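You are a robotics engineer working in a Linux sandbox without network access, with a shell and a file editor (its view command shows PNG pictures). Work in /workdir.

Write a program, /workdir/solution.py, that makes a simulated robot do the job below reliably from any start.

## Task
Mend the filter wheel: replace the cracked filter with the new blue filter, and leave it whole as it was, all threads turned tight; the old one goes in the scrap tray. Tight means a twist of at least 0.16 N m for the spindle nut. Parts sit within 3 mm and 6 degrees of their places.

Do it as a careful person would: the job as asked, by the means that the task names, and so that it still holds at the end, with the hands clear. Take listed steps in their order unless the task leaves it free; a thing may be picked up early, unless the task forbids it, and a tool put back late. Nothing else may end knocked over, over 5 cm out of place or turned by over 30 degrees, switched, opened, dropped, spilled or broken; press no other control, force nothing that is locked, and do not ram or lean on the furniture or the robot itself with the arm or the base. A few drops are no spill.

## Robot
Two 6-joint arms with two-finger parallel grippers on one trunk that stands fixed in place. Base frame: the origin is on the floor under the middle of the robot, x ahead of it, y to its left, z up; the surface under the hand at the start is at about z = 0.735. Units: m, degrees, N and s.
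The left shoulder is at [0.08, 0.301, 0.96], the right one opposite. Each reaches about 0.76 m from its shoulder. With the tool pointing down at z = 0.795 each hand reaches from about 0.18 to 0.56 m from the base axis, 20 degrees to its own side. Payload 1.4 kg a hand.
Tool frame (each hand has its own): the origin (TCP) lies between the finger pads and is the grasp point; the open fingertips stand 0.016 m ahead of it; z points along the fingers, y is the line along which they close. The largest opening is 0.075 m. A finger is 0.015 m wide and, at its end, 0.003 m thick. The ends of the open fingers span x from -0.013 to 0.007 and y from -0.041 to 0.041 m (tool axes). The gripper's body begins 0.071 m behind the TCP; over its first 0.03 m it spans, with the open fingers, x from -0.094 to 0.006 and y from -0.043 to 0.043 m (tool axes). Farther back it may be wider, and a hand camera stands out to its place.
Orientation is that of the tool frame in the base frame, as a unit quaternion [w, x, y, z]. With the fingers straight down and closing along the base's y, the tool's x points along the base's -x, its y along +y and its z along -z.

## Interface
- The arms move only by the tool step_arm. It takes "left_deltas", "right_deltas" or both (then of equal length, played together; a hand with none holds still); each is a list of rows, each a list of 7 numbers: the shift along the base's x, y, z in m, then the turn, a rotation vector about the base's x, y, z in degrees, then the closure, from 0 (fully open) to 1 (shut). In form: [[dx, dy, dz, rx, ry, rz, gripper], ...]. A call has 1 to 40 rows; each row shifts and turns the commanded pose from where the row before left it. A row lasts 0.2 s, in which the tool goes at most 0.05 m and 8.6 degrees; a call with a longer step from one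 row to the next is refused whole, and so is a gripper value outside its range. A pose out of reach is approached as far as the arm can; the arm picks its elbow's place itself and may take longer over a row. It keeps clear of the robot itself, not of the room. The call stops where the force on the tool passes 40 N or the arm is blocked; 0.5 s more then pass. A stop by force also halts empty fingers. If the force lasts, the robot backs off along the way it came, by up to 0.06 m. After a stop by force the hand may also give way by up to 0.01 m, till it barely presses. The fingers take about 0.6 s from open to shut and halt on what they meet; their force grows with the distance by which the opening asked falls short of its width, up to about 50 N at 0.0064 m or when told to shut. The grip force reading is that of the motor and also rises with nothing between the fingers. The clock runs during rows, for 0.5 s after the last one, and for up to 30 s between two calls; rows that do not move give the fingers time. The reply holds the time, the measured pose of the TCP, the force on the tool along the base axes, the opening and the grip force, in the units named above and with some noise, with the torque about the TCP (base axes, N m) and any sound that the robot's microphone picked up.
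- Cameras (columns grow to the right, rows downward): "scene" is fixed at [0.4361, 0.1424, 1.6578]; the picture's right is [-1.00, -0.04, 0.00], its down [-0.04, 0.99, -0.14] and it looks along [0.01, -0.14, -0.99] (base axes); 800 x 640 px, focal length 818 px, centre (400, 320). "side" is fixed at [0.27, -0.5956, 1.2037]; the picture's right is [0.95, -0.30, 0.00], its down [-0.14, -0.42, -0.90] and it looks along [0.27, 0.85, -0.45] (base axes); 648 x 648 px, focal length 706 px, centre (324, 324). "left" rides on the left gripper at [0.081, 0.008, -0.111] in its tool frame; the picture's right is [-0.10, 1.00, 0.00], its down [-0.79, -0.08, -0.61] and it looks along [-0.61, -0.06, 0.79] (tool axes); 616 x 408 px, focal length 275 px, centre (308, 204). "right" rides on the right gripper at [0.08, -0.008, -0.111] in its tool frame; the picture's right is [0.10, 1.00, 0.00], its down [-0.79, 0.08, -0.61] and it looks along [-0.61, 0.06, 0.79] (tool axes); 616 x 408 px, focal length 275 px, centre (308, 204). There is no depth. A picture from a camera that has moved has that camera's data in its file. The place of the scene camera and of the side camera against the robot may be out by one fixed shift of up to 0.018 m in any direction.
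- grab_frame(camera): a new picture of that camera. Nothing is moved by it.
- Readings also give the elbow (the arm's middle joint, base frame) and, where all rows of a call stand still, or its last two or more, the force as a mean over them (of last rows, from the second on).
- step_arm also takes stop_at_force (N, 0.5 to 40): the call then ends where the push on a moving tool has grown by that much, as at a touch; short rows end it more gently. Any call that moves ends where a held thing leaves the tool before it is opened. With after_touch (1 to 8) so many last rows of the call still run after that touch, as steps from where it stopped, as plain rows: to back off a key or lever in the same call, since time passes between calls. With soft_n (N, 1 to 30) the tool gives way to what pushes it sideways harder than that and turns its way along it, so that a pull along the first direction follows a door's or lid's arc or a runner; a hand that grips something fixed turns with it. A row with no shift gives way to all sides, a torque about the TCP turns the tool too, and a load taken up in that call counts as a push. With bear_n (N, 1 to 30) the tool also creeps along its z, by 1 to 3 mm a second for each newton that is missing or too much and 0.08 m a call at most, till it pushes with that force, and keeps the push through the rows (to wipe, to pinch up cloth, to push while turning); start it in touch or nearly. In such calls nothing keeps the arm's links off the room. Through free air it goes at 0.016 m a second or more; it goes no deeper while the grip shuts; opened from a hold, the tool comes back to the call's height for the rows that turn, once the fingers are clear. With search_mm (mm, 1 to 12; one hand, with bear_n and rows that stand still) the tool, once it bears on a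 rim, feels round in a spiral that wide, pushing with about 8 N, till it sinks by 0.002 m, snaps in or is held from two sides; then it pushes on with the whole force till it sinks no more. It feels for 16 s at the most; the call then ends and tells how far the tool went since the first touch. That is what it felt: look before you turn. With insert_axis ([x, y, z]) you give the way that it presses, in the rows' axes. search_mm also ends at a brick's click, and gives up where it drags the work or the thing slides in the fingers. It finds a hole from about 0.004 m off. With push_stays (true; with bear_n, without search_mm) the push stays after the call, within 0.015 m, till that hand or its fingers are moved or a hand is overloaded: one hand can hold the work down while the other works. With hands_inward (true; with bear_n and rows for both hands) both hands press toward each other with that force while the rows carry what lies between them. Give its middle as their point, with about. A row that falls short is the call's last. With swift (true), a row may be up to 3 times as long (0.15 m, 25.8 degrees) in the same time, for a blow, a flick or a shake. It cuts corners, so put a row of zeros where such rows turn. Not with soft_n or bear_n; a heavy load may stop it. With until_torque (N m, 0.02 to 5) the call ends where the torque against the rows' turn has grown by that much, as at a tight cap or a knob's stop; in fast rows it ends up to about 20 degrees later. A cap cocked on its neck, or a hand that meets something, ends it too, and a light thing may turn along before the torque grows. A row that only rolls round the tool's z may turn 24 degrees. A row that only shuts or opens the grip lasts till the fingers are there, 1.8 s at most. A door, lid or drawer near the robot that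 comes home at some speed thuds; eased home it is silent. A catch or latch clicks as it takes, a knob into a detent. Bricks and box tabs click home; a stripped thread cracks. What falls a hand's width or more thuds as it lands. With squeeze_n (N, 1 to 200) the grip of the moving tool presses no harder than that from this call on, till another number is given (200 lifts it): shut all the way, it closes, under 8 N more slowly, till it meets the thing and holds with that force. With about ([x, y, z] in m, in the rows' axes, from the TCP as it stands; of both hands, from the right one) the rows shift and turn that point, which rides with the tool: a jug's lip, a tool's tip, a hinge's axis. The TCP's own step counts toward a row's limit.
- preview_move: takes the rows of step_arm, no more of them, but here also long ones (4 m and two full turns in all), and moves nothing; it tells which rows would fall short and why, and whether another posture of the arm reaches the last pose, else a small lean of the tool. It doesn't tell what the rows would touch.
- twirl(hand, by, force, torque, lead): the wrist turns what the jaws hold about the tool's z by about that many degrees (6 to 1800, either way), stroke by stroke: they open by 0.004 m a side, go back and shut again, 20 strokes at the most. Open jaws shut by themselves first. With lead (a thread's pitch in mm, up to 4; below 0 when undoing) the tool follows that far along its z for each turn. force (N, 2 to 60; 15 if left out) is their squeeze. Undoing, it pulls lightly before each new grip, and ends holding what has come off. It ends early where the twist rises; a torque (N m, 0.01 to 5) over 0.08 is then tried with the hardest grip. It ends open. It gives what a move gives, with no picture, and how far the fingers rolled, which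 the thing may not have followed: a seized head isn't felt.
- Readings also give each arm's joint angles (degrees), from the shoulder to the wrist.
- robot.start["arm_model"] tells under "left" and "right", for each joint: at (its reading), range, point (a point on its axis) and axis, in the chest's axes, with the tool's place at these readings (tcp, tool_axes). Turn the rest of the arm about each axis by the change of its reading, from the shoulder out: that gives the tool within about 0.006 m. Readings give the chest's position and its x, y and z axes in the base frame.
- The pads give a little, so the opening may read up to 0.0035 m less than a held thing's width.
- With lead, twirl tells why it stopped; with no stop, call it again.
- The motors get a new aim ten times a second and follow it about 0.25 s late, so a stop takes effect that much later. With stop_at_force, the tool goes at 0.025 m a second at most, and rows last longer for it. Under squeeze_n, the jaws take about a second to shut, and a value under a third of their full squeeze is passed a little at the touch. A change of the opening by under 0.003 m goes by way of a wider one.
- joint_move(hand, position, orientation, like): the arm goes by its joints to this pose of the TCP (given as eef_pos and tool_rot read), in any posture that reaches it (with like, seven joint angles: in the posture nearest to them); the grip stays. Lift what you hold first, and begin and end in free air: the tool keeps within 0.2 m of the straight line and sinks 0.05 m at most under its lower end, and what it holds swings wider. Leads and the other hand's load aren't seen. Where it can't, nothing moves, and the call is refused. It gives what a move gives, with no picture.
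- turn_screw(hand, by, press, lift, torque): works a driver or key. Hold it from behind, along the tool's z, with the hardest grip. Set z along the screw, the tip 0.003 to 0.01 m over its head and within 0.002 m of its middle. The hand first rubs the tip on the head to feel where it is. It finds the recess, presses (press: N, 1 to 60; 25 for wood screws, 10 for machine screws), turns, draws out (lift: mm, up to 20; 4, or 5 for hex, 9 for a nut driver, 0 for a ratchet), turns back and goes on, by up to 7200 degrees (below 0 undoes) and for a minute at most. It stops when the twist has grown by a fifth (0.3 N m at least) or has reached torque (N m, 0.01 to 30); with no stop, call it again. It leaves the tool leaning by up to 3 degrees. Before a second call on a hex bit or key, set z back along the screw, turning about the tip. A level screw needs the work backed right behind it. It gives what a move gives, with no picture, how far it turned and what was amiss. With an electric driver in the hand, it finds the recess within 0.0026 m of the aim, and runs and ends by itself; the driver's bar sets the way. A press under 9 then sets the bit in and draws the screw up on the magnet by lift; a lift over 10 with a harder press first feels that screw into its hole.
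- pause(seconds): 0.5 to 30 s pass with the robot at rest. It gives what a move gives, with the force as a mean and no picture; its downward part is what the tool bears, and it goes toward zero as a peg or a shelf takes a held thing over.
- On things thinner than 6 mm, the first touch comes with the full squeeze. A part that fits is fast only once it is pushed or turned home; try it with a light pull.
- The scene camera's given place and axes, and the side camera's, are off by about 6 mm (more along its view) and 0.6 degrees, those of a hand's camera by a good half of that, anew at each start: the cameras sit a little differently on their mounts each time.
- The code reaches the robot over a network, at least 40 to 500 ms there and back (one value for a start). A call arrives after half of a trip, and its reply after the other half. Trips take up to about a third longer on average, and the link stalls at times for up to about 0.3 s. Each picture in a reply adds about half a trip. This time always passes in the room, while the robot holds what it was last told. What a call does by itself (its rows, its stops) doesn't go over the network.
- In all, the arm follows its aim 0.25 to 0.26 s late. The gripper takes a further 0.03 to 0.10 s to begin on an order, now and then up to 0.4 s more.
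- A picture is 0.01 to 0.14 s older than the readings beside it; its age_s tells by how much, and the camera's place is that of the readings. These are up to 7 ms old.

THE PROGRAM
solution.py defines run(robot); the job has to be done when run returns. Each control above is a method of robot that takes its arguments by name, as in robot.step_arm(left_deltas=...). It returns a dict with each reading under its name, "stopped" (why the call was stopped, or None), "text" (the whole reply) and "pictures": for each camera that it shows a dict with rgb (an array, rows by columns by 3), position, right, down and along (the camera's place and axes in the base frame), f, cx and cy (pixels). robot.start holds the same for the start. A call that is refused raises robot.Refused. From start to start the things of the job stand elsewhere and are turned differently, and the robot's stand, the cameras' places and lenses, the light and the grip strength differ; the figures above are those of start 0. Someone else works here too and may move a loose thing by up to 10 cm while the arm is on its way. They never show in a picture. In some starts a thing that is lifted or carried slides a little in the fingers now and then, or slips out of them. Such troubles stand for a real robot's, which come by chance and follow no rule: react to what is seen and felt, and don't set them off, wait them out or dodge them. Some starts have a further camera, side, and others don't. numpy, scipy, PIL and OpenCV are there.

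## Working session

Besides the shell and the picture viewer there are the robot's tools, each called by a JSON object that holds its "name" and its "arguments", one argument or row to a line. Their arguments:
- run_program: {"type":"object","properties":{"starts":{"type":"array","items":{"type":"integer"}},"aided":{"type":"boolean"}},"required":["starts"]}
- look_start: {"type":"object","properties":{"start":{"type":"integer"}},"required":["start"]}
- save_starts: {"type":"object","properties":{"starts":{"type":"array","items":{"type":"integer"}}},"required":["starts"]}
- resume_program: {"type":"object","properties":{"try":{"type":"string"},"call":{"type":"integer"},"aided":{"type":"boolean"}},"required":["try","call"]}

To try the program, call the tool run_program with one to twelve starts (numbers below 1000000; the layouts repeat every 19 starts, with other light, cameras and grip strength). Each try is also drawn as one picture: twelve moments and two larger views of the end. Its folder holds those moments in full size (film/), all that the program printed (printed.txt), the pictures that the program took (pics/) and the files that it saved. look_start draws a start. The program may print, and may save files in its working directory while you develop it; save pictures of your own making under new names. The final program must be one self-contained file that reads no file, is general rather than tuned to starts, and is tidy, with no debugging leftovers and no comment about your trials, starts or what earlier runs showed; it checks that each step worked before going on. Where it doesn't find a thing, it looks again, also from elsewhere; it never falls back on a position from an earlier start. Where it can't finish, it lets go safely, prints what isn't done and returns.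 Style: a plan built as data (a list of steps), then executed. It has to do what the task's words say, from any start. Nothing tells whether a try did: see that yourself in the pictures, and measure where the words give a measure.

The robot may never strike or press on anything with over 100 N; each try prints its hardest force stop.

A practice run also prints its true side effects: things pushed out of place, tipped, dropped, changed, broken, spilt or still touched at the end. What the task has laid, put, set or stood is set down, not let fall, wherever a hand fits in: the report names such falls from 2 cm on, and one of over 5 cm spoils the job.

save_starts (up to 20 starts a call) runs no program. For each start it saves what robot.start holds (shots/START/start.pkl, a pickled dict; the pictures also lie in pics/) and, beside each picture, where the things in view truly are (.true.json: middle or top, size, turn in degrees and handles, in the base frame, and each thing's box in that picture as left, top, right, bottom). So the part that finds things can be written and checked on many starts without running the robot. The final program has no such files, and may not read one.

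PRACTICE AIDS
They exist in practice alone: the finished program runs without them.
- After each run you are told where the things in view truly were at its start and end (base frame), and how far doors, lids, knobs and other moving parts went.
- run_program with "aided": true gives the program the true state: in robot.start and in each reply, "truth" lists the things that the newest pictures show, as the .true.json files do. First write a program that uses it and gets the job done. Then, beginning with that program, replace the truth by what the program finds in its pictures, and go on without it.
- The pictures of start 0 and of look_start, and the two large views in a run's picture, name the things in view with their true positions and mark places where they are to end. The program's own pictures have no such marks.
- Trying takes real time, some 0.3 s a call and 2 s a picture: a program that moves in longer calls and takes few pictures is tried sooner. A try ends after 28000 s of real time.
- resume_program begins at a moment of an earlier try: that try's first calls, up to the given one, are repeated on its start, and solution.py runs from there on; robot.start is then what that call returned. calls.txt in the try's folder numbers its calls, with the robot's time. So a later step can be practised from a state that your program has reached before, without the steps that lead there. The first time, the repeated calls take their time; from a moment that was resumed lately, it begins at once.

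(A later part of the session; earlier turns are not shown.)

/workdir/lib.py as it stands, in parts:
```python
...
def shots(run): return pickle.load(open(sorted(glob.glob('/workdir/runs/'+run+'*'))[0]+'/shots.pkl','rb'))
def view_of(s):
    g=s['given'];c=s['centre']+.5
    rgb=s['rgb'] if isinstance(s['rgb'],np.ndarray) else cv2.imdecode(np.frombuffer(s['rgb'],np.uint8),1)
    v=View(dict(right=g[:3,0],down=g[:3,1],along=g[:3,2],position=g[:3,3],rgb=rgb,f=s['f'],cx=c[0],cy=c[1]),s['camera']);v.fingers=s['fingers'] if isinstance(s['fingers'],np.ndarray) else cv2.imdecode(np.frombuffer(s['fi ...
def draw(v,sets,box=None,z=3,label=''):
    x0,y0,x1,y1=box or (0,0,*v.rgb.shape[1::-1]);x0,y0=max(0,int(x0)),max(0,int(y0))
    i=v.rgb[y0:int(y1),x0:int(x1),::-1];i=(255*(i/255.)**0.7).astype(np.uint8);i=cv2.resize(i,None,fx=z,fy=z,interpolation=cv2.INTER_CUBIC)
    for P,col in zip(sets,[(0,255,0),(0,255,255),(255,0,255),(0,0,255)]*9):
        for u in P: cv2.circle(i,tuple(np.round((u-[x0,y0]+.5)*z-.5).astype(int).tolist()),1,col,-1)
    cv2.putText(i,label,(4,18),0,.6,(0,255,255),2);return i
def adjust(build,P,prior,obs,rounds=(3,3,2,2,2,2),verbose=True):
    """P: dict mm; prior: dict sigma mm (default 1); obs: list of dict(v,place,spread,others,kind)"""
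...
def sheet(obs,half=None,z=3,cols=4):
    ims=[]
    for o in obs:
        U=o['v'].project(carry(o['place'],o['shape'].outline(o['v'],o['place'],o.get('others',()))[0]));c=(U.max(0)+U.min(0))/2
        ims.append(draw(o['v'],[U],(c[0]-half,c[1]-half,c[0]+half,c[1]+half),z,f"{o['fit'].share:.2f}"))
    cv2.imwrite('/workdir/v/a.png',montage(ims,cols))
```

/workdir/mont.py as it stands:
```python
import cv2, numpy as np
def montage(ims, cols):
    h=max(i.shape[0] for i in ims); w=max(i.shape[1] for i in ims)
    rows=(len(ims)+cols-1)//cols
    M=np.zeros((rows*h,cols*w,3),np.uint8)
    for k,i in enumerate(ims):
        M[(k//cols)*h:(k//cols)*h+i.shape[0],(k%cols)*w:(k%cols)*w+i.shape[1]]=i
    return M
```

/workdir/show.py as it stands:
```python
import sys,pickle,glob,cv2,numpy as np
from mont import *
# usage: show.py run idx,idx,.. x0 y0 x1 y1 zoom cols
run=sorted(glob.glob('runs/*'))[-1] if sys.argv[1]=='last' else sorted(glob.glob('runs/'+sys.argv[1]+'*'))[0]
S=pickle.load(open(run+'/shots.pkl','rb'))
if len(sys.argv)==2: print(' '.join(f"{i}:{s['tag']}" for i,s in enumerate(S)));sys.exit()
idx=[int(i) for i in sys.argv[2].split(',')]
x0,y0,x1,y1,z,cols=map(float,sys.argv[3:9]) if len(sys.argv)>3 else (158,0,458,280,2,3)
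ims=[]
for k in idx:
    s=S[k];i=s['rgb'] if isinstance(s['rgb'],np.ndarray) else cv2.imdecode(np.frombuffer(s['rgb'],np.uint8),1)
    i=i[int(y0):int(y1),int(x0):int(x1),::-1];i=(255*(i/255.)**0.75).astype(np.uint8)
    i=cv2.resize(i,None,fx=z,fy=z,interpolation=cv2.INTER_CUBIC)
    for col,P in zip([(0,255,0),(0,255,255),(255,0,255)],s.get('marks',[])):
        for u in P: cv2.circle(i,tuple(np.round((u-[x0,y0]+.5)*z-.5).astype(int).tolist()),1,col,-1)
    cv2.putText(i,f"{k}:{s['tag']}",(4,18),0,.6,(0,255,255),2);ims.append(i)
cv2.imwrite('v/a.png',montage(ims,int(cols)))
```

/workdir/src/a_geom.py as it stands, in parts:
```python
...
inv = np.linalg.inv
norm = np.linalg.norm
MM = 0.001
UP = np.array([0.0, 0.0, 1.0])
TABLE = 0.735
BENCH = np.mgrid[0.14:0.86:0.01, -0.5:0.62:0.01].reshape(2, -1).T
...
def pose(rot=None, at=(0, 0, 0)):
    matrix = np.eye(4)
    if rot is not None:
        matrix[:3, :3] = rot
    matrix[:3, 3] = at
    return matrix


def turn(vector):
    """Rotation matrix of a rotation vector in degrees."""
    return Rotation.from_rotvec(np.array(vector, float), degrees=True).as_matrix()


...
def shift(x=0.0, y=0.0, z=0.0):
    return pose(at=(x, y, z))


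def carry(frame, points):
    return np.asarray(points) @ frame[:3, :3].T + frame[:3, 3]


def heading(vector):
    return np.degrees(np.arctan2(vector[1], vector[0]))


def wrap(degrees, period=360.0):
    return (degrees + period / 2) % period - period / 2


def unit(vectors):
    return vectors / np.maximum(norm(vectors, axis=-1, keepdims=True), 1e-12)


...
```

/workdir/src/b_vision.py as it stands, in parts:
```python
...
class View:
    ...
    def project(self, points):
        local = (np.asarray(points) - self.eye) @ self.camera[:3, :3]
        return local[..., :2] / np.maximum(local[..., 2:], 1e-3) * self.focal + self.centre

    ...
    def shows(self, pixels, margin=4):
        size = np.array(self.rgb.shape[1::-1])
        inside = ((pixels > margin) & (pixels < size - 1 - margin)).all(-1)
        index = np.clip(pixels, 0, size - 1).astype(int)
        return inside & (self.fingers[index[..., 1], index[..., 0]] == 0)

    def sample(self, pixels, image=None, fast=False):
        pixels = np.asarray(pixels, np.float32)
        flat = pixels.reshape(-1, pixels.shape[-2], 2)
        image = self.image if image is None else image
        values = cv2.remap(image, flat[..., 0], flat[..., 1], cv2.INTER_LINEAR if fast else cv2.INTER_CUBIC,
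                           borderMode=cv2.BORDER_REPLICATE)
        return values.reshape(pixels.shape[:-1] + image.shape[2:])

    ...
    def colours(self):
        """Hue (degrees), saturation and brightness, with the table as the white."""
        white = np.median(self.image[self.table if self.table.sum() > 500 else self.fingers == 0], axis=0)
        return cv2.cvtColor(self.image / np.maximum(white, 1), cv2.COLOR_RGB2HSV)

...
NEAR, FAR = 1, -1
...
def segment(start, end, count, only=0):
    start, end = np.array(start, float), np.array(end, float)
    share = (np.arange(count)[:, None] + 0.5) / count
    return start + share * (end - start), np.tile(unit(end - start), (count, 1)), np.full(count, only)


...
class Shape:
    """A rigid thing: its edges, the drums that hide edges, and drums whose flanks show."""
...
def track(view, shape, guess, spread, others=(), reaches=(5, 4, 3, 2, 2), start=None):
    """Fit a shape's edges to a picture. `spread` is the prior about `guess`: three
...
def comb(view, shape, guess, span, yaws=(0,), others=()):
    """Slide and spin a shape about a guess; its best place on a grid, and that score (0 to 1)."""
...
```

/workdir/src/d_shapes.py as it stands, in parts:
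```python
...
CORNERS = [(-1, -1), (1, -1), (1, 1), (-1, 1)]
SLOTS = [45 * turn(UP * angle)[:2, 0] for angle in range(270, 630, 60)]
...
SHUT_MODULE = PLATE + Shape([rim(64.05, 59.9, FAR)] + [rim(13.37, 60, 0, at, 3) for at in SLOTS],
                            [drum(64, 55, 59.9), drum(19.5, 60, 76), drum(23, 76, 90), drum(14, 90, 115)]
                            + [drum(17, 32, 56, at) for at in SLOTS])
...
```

View /workdir/v/a.png

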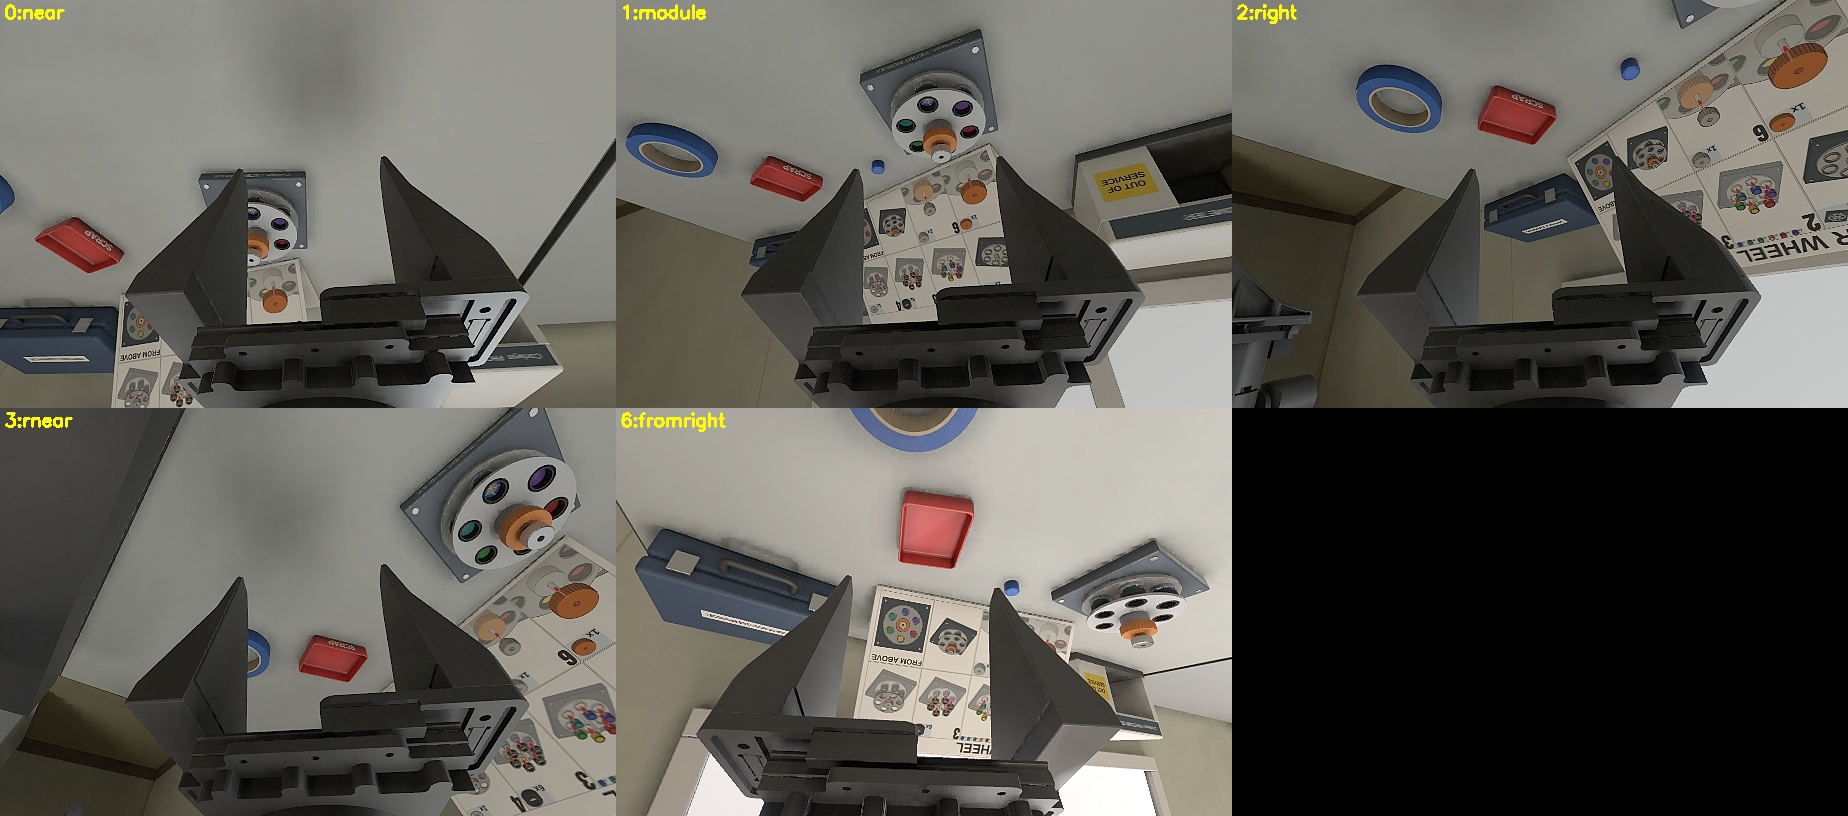

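```bash
cd /workdir && cat > t.py <<'E'
from lib import *
ims=[]
for r in ['018_start0','018_start5','018_start9','018_start10','018_start16','018_start17']:
    S=shots(r)
    s=[s for s in S if s['tag']=='scene'][0]
    v=view_of(s);i=draw(v,[],None,0.75,r);ims.append(i)
cv2.imwrite('v/a.png',montage(ims,3))
E
python3 t.py
```

```text
(no output)
```

View /workdir/v/a.png

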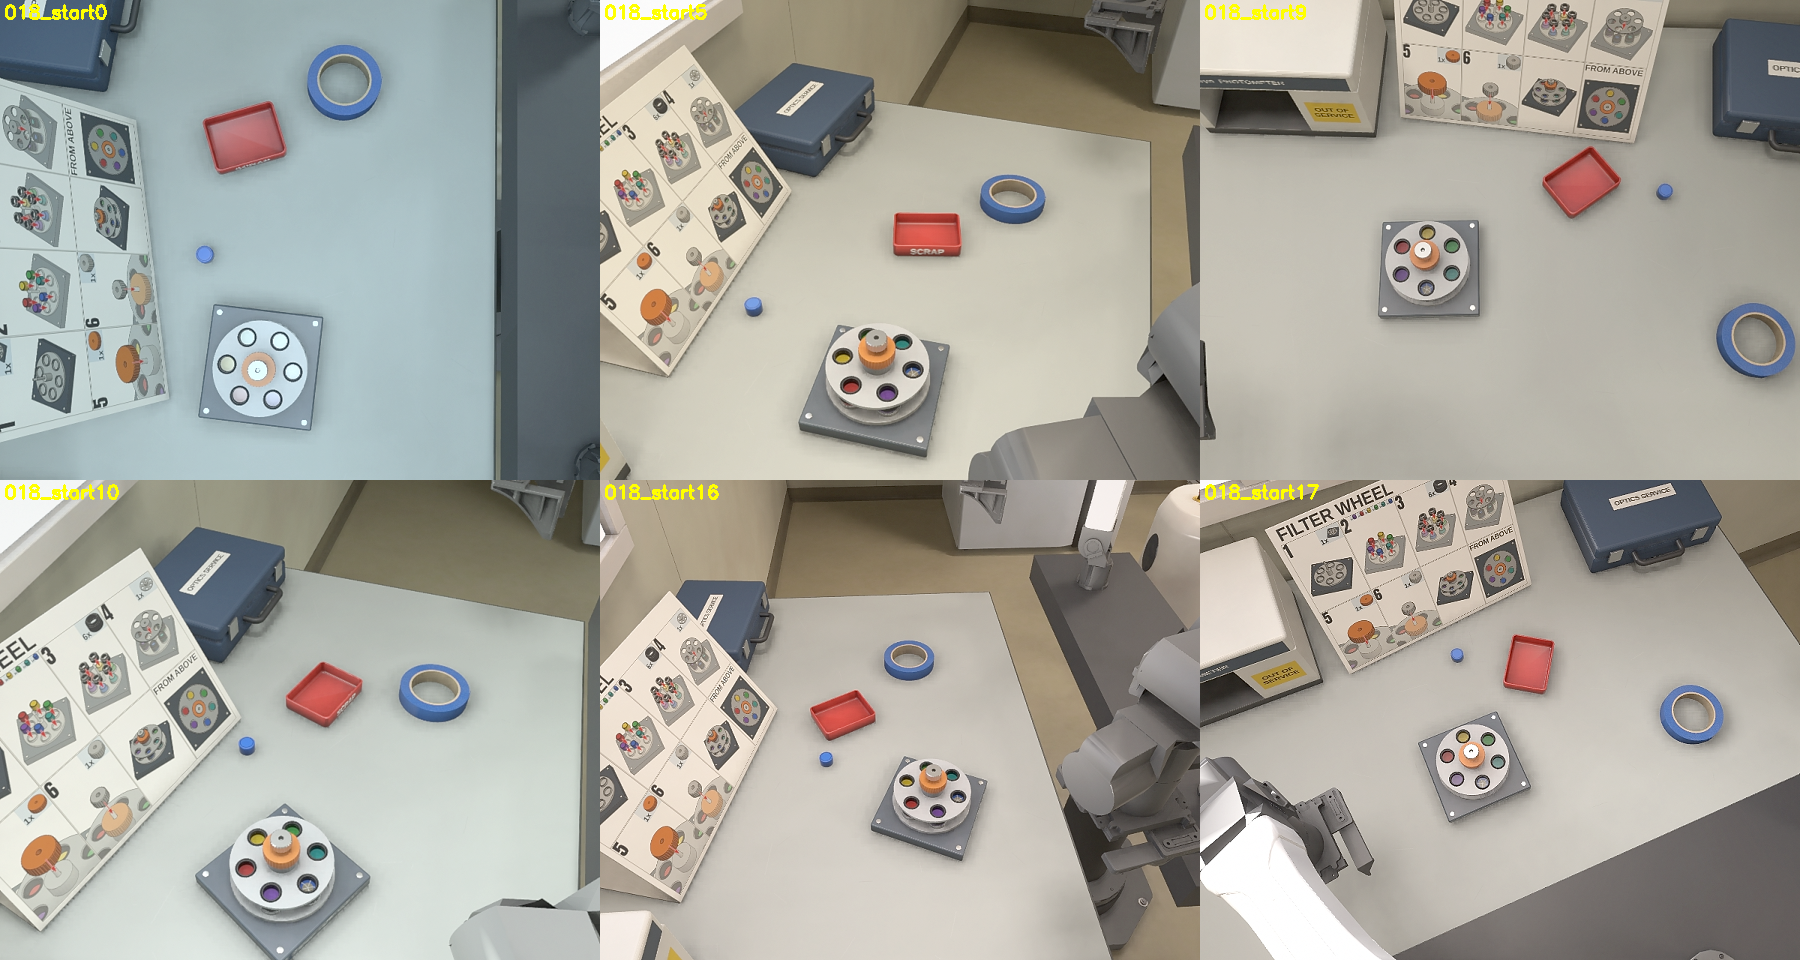

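```bash
cd /workdir && cat > t.py <<'E'
from lib import *
import json
for n in range(19):
    T={}
    for f in glob.glob(f'shots/{n}/pics/*.true.json'):
        for t in json.load(open(f))['things']: T[t['name']]=t
    o=''
    for k in('filter module','blue filter','scrap tray'):
        if k in T:
            c=np.array(T[k]['centre']);o+=f" | {k[:4]} {c[0]:.3f},{c[1]:.3f} y{T[k]['yaw']:.0f} L{norm(c[:2]-(.06,.3)):.2f} R{norm(c[:2]-(.06,-.3)):.2f}"
    print(n,o,[k for k in T if 'filter' not in k and k not in('baffle ring','wheel cover','belt pulley','spindle nut','scrap tray')], T.get('scrap tray',{}).get('size'))
ims=[]
for r in ['018_start0','018_start5','018_start9','018_start17']:
    for s in shots(r):
        if s['tag'] not in('scene','near','module','right'): continue
        v=view_of(s);i=draw(v,[],None,1,r);i[~v.table]=i[~v.table]*.6+(0,0,100);ims.append(cv2.resize(i,(450,330)))
cv2.imwrite('v/a.png',montage(ims,4))
E
python3 t.py
```

```text
0  | filt 0.490,0.202 y-94 L0.44 R0.66 | blue 0.583,0.045 y-150 L0.58 R0.63 [] None
1  | filt 0.514,0.092 y-55 L0.50 R0.60 | blue 0.579,-0.062 y-6 L0.63 R0.57 [] None
2  | filt 0.512,0.176 y-125 L0.47 R0.66 | blue 0.564,-0.073 y121 L0.63 R0.55 [] None
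3  | filt 0.531,0.198 y-142 L0.48 R0.69 | blue 0.496,-0.033 y-43 L0.55 R0.51 [] None
4  | filt 0.539,0.208 y-97 L0.49 R0.70 | blue 0.534,0.041 y63 L0.54 R0.58 [] None
5  | filt 0.541,0.162 y-86 L0.50 R0.67 | blue 0.760,0.084 y83 L0.73 R0.80 [] None
6  | filt 0.545,0.126 y-77 L0.52 R0.65 | blue 0.541,-0.026 y30 L0.58 R0.55 [] None
7  | filt 0.528,0.209 y-24 L0.48 R0.69 | blue 0.381,0.110 y146 L0.37 R0.52 [] None
8  | filt 0.495,0.144 y-87 L0.46 R0.62 | blue 0.540,-0.018 y46 L0.58 R0.56 [] None
9  | filt 0.539,0.185 y-87 L0.49 R0.68 | blue 0.689,-0.205 y105 L0.81 R0.64 [] None
10  | filt 0.517,0.167 y-118 L0.48 R0.65 | blue 0.643,-0.030 y171 L0.67 R0.64 [] None
11  | filt 0.511,0.062 y-103 L0.51 R0.58 | blue 0.552,-0.119 y-127 L0.65 R0.52 [] None
12  | filt 0.537,0.092 y-91 L0.52 R0.62 | blue 0.541,-0.088 y133 L0.62 R0.53 [] None
13  | filt 0.510,0.287 y-144 L0.45 R0.74 | blue 0.499,-0.011 y-99 L0.54 R0.53 [] None
14  | filt 0.434,0.322 y-32 L0.37 R0.73 | blue 0.520,-0.087 y-47 L0.60 R0.51 [] None
15  | filt 0.435,0.244 y-96 L0.38 R0.66 | blue 0.543,-0.017 y-7 L0.58 R0.56 [] None
16  | filt 0.481,0.211 y-115 L0.43 R0.66 | blue 0.666,0.096 y-72 L0.64 R0.72 [] None
17  | filt 0.407,0.190 y-89 L0.36 R0.60 | blue 0.631,0.137 y-133 L0.59 R0.72 [] None
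18  | filt 0.457,0.169 y-85 L0.42 R0.61 | blue 0.535,-0.040 y107 L0.58 R0.54 [] None
```

View /workdir/v/a.png

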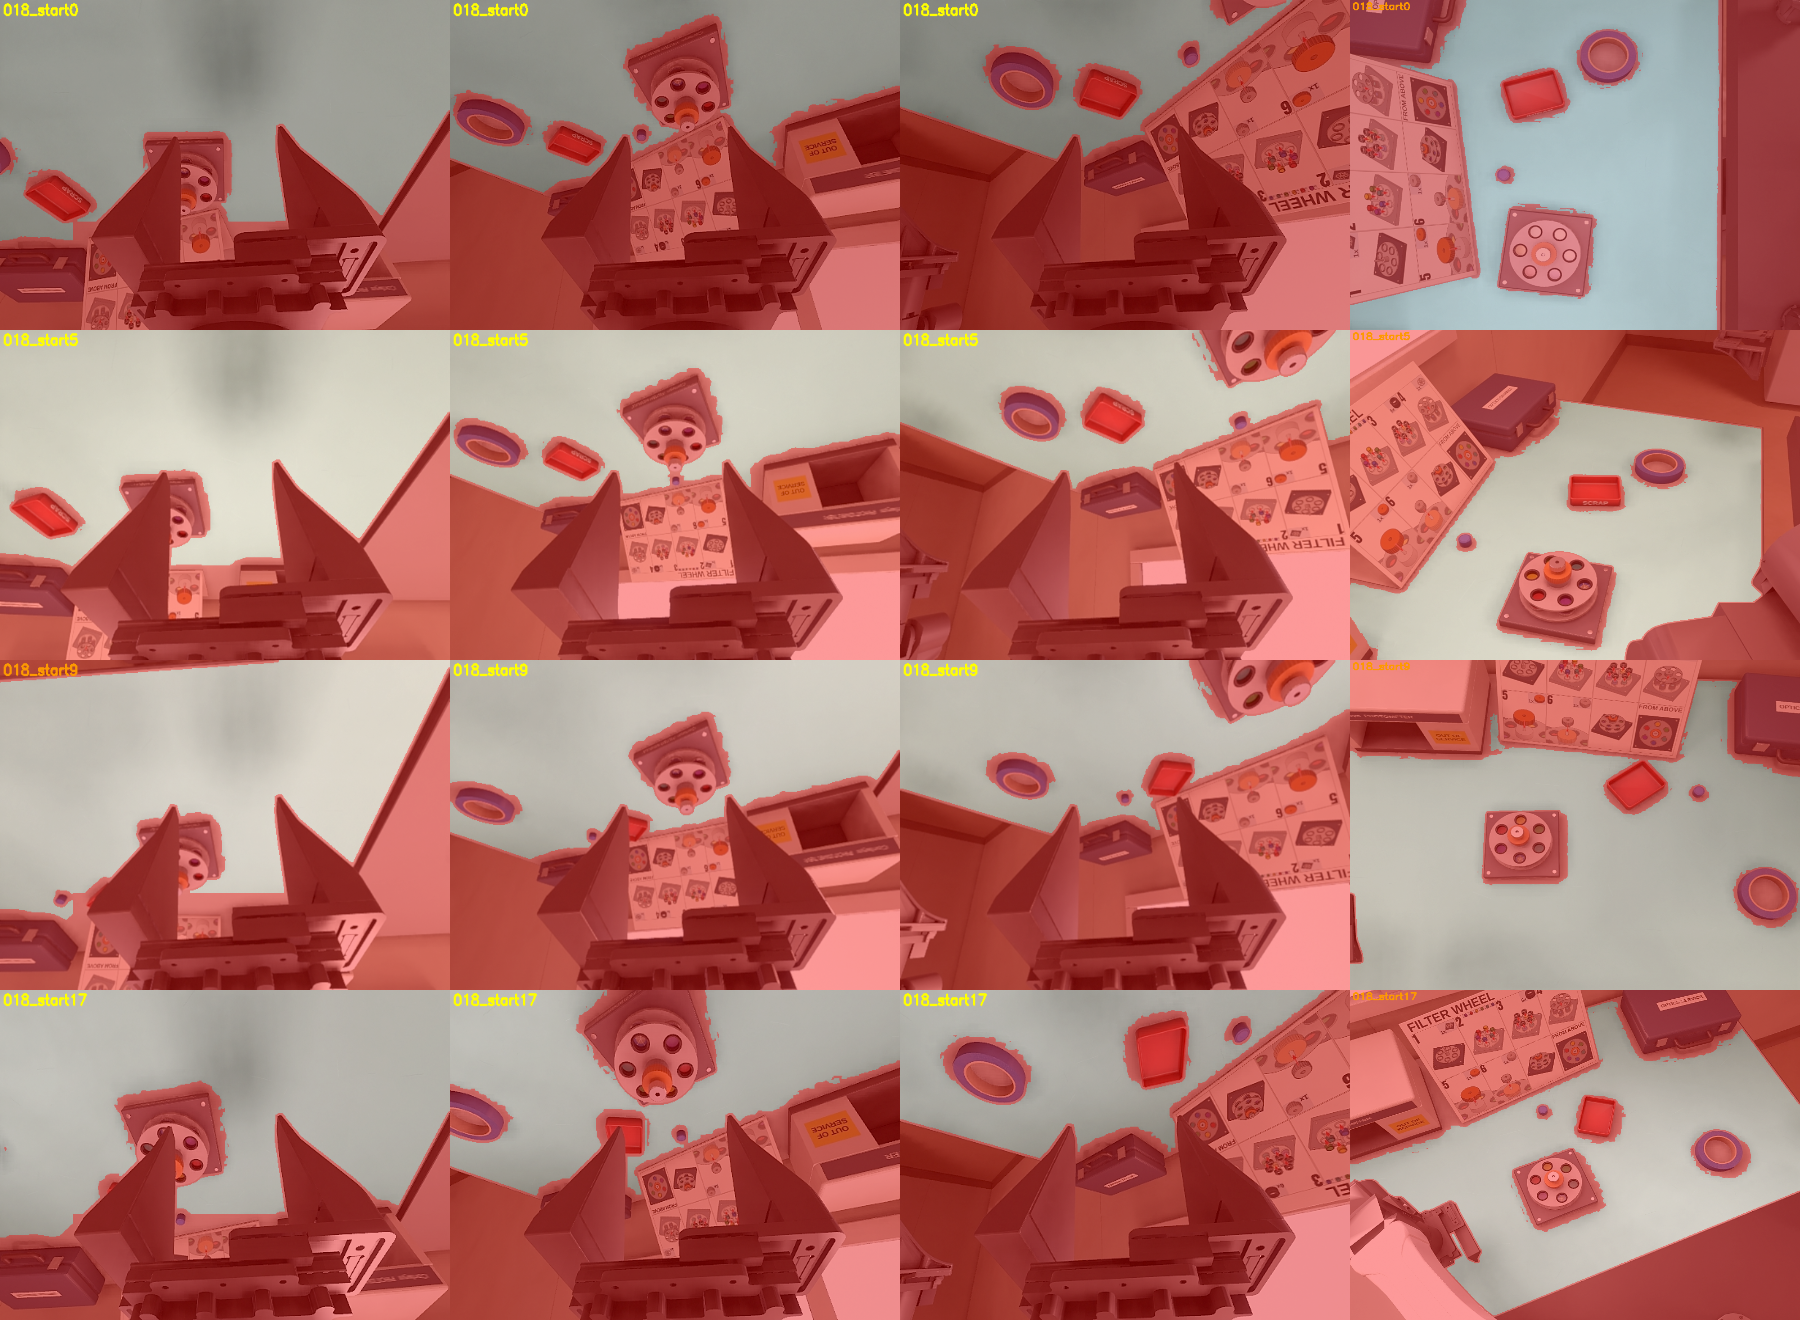

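```bash
cd /workdir && cat > t.py <<'E'
from lib import *
ims=[]
for r,k in [('018_start0',6),('018_start0',2),('018_start17',2),('018_start10',6),('018_start16',6),('018_start5',4)]:
    s=shots(r)[k];v=view_of(s);h,sat,val=np.moveaxis(v.colours,2,0)
    m=((abs(wrap(h-0))<15)&(sat>.45)).astype(np.uint8)
    n,l,st,c=cv2.connectedComponentsWithStats(m);j=1+st[1:,4].argmax();c=c[j]
    print(r,s['tag'],np.median(v.colours[l==j],axis=0),st[j,4])
    ims.append(draw(v,[],(c[0]-60,c[1]-50,c[0]+60,c[1]+50),4,r))
cv2.imwrite('v/a.png',montage(ims,3))
E
python3 t.py; for r in 011 013 014 015 016 017 005_start12; do echo $r; python3 show.py $r; done
```

```text
018_start0 fromright [357.84   0.61   0.93] 4706
018_start0 right [1.64 0.73 0.98] 2904
018_start17 right [358.59   0.65   1.  ] 4723
018_start10 fromright [3.25 0.62 0.9 ] 4396
018_start16 fromright [355.88   0.62   0.86] 2089
018_start5 scene [2.04 0.72 0.94] 4671
011
0:ring 1:ring 2:ring 3:gripped 4:lifted 5:lifted 6:lifted 7:above 8:down 9:parked 10:high 11:noring 12:noring 13:noring 14:filter 15:filter 16:filter 17:gripped 18:lifted 19:lifted 20:lifted 21:empty 22:empty 23:empty 24:empty
013
0:both 1:both 2:both 3:both 4:both 5:down 6:both 7:both 8:both 9:both 10:both 11:down 12:both 13:both 14:both 15:both 16:down 17:both 18:both 19:both 20:both 21:both 22:down 23:both 24:both 25:both 26:both 27:both 28:down 29:both 30:both 31:down 32:both
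014
0:both 1:s 2:s 3:s 4:s 5:s 6:s 7:s 8:s 9:s 10:s 11:s 12:s 13:s 14:s 15:s 16:s 17:s 18:s 19:s 20:s 21:s 22:s 23:s
015
0:both
016
0:both
017
0:s 1:s 2:s 3:low 4:low 5:low
005_start12
0:a 1:a 2:a 3:a 4:a 5:a 6:a 7:a 8:a 9:a 10:a 11:a 12:a 13:a 14:a 15:a 16:a 17:a 18:a 19:a 20:a 21:a
```

View /workdir/v/a.png

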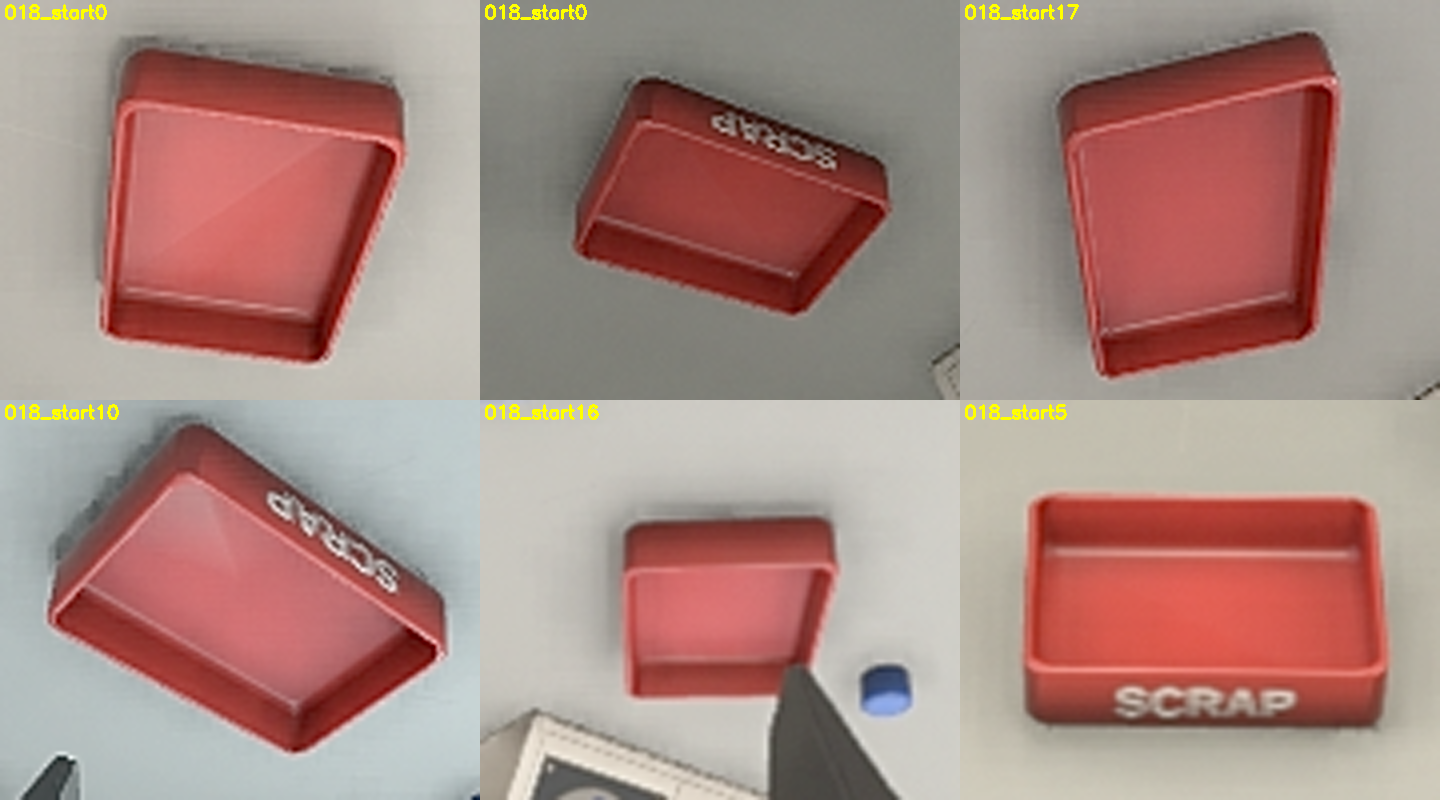

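```bash
cd /workdir && cat > t.py <<'E'
from lib import *
import json
def tinted(view,hue,sat):
    h,s,v=np.moveaxis(view.colours,2,0); return (abs(wrap(h-hue))<18)&(s>sat)
def cover(view,mask,radius,z):
    a=np.arange(12)*np.pi/6
    P=np.c_[BENCH,np.full(len(BENCH),TABLE+z)][:,None]+radius*np.c_[np.cos(a),np.sin(a),0*a]
    U=view.project(P);return (view.sample(U,mask.astype(np.float32),fast=True)*view.shows(U)).mean(1)
def seeds(view,mask,r,z,n=3):
    sc=(cover(view,mask,.3*r,z)+cover(view,mask,.7*r,z))/2*np.minimum(cover(view,view.table,1.4*r+.02,0),.6)/.6
    out=[]
    for i in range(n):
        k=sc.argmax()
        if sc[k]<.3:break
        near=norm(BENCH-BENCH[k],axis=1)<1.5*r+.01
        w=np.maximum(sc[near]-.8*sc[k],0)
        out.append((w@BENCH[near]/w.sum(),sc[k]));sc[near]=0
    return out
def oblong(a,b,z,only,cut=.008):
    out=[]
    for k,(x,y) in enumerate(CORNERS):
        x0,y0=CORNERS[k-1];p,q=np.array([a*x0,b*y0,z]),np.array([a*x,b*y,z]);d=unit(q-p)*cut
        out.append(segment(p+d,q-d,25,only))
    return out
def build(P,kind=None): return Shape(oblong(P['a'],P['b'],P['h'],FAR)+oblong(P['c'],P['d'],P['z'],NEAR),[])
P=dict(a=55,b=42.5,h=25,c=54,d=41.5,z=1)
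TR=build({k:v*MM for k,v in P.items()})
import time
obs=[]
for r in ['018_start0','018_start5','018_start9','018_start10','018_start16','018_start17']:
    for s in shots(r):
        v=view_of(s);t=time.time();best=None
        for xy,sc in seeds(v,~v.table,.08,.02):
            pl,c=comb(v,SHUT_MODULE,shift(*xy,TABLE),.03,range(0,180,4))
            f=track(v,SHUT_MODULE,pl,[4,4,4,.02,.02,.02],reaches=(6,5,4,3,2,2))
            if best is None or f.share>best[0].share: best=f,sc,c,xy
        o=f"{r} {s['tag']:9s}"
        if best:
            f=best[0];o+=f" mod {f.share:.2f} n{f.count} seed{best[1]:.2f} comb{best[2]:.2f} {f.place[:3,3]*1e3} {time.time()-t:.1f}s"
            if f.share>.6:
                W=pose(turn(UP*heading(f.place[:3,0])),(*f.place[:2,3],TABLE));v.camera=W@inv(f.place)@v.camera
                for xy,sc in seeds(v,tinted(v,0,.4),.045,.012,1):
                    pl,c=comb(v,TR,shift(*xy,TABLE),.02,range(0,180,5))
                    g=track(v,TR,pl,[.3,.3,5,.02,.02,.001]);o+=f" tray {g.share:.2f} {g.place[:2,3]*1e3}"
                    if g.share>.4: obs.append(dict(v=v,place=g.place,spread=[.3,.3,5,.02,.02,.0015]))
        print(o)
P=adjust(build,P,{k:5 for k in P},obs,rounds=(4,4,3,3,2,2))
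sheet(obs[:12],60,3,6)
E
python3 t.py
```

```text
018_start0 near      mod 0.40 n91 seed0.93 comb0.53 [487.67 212.59 729.31] 0.7s
018_start0 module    mod 0.92 n355 seed1.00 comb0.75 [482.84 198.42 727.49] 0.7s tray 1.00 [ 522.8  -143.49]
018_start0 right     mod 0.16 n62 seed1.00 comb0.33 [ 399.23 -175.91  739.18] 0.7s
018_start0 rnear     mod 0.98 n370 seed0.85 comb0.67 [484.15 202.42 728.09] 0.8s tray 1.00 [ 526.07 -137.36]
018_start0 scene     mod 0.91 n455 seed1.00 comb0.81 [488.39 196.93 749.91] 1.7s tray 0.72 [ 531.37 -139.25]
018_start0 side      mod 0.52 n237 seed0.66 comb0.36 [314.11 520.03 754.29] 0.8s
018_start0 fromright mod 0.44 n167 seed1.00 comb0.67 [512.52 226.63 738.71] 0.7s
018_start5 near      mod 0.26 n57 seed0.46 comb0.49 [ 679.74 -315.35  724.74] 0.6s
018_start5 module    mod 0.25 n95 seed1.00 comb0.59 [482.44 183.36 733.07] 0.7s
018_start5 right     mod 0.27 n102 seed0.97 comb0.60 [804.88 111.54 731.94] 0.8s
018_start5 rnear     mod 0.90 n360 seed1.00 comb0.68 [541.01 168.71 725.53] 0.8s tray 1.00 [ 534.94 -139.88]
018_start5 scene     mod 0.97 n412 seed1.00 comb0.73 [535.85 160.51 749.73] 1.4s tray 0.85 [ 553.43 -144.9 ]
018_start5 side      mod 0.97 n448 seed1.00 comb0.86 [534.17 146.26 743.25] 1.0s tray 0.73 [ 552.06 -160.32]
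018_start5 fromright mod 0.42 n157 seed1.00 comb0.72 [559.12 205.18 727.29] 0.7s
018_start9 near      mod 0.32 n82 seed0.92 comb0.53 [518.36 184.27 714.14] 0.6s
018_start9 module    mod 0.82 n307 seed1.00 comb0.72 [530.08 178.27 722.69] 0.6s tray 0.45 [682.62 -60.68]
018_start9 right     mod 0.24 n92 seed0.90 comb0.48 [ 783.15 -343.08  709.53] 0.6s
018_start9 rnear     mod 0.90 n354 seed1.00 comb0.71 [536.08 182.66 724.96] 0.8s
018_start9 scene     mod 0.97 n450 seed1.00 comb0.84 [531.46 183.48 743.25] 1.3s tray 0.63 [696.3  -62.53]
018_start9 side      mod 0.98 n441 seed1.00 comb0.89 [532.39 194.88 735.47] 1.1s tray 0.74 [690.96 -51.56]
018_start9 fromright mod 0.89 n336 seed1.00 comb0.78 [540.32 182.98 723.24] 0.6s tray 0.98 [707.16 -63.41]
018_start10 near      mod 0.40 n104 seed0.83 comb0.52 [467.74 173.04 735.31] 0.5s
018_start10 module    mod 0.89 n347 seed1.00 comb0.85 [510.16 153.94 729.49] 0.6s tray 1.00 [ 542.76 -190.76]
018_start10 right     mod 0.42 n142 seed0.97 comb0.61 [721.64 -33.42 737.91] 0.7s
018_start10 rnear     mod 0.98 n373 seed1.00 comb0.70 [509.07 156.6  724.46] 0.7s tray 1.00 [ 544.88 -186.66]
018_start10 scene     mod 0.97 n414 seed1.00 comb0.77 [528.28 187.78 749.9 ] 1.6s tray 0.87 [ 575.12 -154.19]
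018_start10 side      mod 0.46 n177 seed1.00 comb0.72 [542.   161.64 739.03] 0.8s
018_start10 fromright mod 0.92 n344 seed1.00 comb0.76 [524.15 170.69 741.35] 0.7s tray 0.62 [ 567.6  -173.17]
018_start16 near      mod 0.91 n229 seed1.00 comb0.75 [484.59 213.74 735.64] 0.8s
018_start16 module    mod 0.92 n363 seed1.00 comb0.82 [488.14 211.22 738.96] 0.6s tray 0.82 [640.08 -18.76]
018_start16 right     mod 0.34 n128 seed0.93 comb0.51 [ 906.71 -319.1   711.81] 0.6s
018_start16 rnear     mod 0.97 n363 seed1.00 comb0.81 [484.61 204.35 737.18] 0.9s
018_start16 scene     mod 0.96 n410 seed1.00 comb0.89 [478.56 205.25 734.29] 1.0s tray 1.00 [633.1  -24.95]
018_start16 side      mod 0.48 n184 seed1.00 comb0.74 [478.33 202.31 732.93] 0.7s
018_start16 fromright mod 0.84 n305 seed0.97 comb0.68 [456.72 208.62 720.95] 0.8s tray 0.74 [626.06  -6.57]
018_start17 near      mod 0.98 n306 seed0.96 comb0.69 [413.53 186.58 740.2 ] 0.9s
018_start17 module    mod 0.97 n346 seed1.00 comb0.76 [409.16 179.02 739.13] 0.7s tray 0.97 [563.98   0.83]
018_start17 right     mod 0.25 n94 seed1.00 comb0.47 [ 772.29 -280.17  712.18] 0.7s
018_start17 rnear     mod 0.98 n350 seed1.00 comb0.71 [395.36 181.07 729.71] 0.8s
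018_start17 scene     mod 0.94 n439 seed1.00 comb0.89 [412.63 205.18 730.16] 1.2s tray 0.58 [562.46  26.92]
018_start17 side      mod 0.99 n456 seed1.00 comb0.89 [409.2  202.32 733.49] 1.1s tray 0.76 [559.83  23.98]
018_start17 fromright mod 0.29 n111 seed0.94 comb0.60 [807.9   -1.4  725.68] 0.7sTraceback (most recent call last):
  File "/workdir/t.py", line 47, in <module>
    P=adjust(build,P,{k:5 for k in P},obs,rounds=(4,4,3,3,2,2))
  File "/workdir/lib.py", line 26, in adjust
    U=v.project(carry(pl,pts));N=v.normals(carry(pl,pts),tg@pl[:3,:3].T);off,st=v.edges(U,N,reach)
                                                                                ~~~~~~~^^^^^^^^^^^
  File "<string>", line 72, in edges
  File "<string>", line 72, in <genexpr>
  File "<string>", line 43, in sample
cv2.error: OpenCV(4.12.0) /io/opencv/modules/imgproc/src/imgwarp.cpp:1703: error: (-215:Assertion failed) !_map1.empty() in function 'remap'
```

```bash
cd /workdir && sed -i 's/if g.share>.4: obs/if g.share>.55: obs/; s/^        print(o)$/        pass/' t.py && python3 t.py && cat > t2.py <<'E'
from lib import *
ims=[]
for r in ['005_start12','005_start15','005_start5','005_start7']:
    S=shots(r)
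    for k in (0,6,12):
        s=S[k];v=view_of(s);W=s['W']
        f=track(v,SHUT_MODULE,W,[5,5,5,.02,.02,.02],reaches=(6,6,5,4,3,2,2));W=f.place
        o=f"{r} {k} {f.share:.2f} "
        g=np.mgrid[-4:4.1:1,-4:4.1:1].reshape(2,-1).T;g=g[norm(g,axis=1)<=4.2]
        for at in SLOTS:
            U=v.project(carry(W,np.c_[g+at,np.full(len(g),55)]*MM))
            c=v.sample(U[None],v.colours,fast=True)[0];ok=v.shows(U).mean()
            z=(c[:,1]*np.exp(1j*np.radians(c[:,0]))).mean()
            o+=f"| {np.degrees(np.angle(z))%360:3.0f} {abs(z):.2f} {c[:,2].mean():.2f} {c[:,2].std():.2f}{'' if ok>.9 else '*'}"
        print(o)
E
python3 t2.py
```

```text
Traceback (most recent call last):
  File "/workdir/t.py", line 47, in <module>
    P=adjust(build,P,{k:5 for k in P},obs,rounds=(4,4,3,3,2,2))
  File "/workdir/lib.py", line 26, in adjust
    U=v.project(carry(pl,pts));N=v.normals(carry(pl,pts),tg@pl[:3,:3].T);off,st=v.edges(U,N,reach)
                                                                                ~~~~~~~^^^^^^^^^^^
  File "<string>", line 72, in edges
  File "<string>", line 72, in <genexpr>
  File "<string>", line 43, in sample
cv2.error: OpenCV(4.12.0) /io/opencv/modules/imgproc/src/imgwarp.cpp:1703: error: (-215:Assertion failed) !_map1.empty() in function 'remap'
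python3.13: can't open file '/workdir/t2.py': [Errno 2] No such file or directory
```

```bash
cd /workdir && python3 show.py 011 3,9,10,14,17,19,21,23 180 20 440 230 1.8 4
```

```text
(no output)
```

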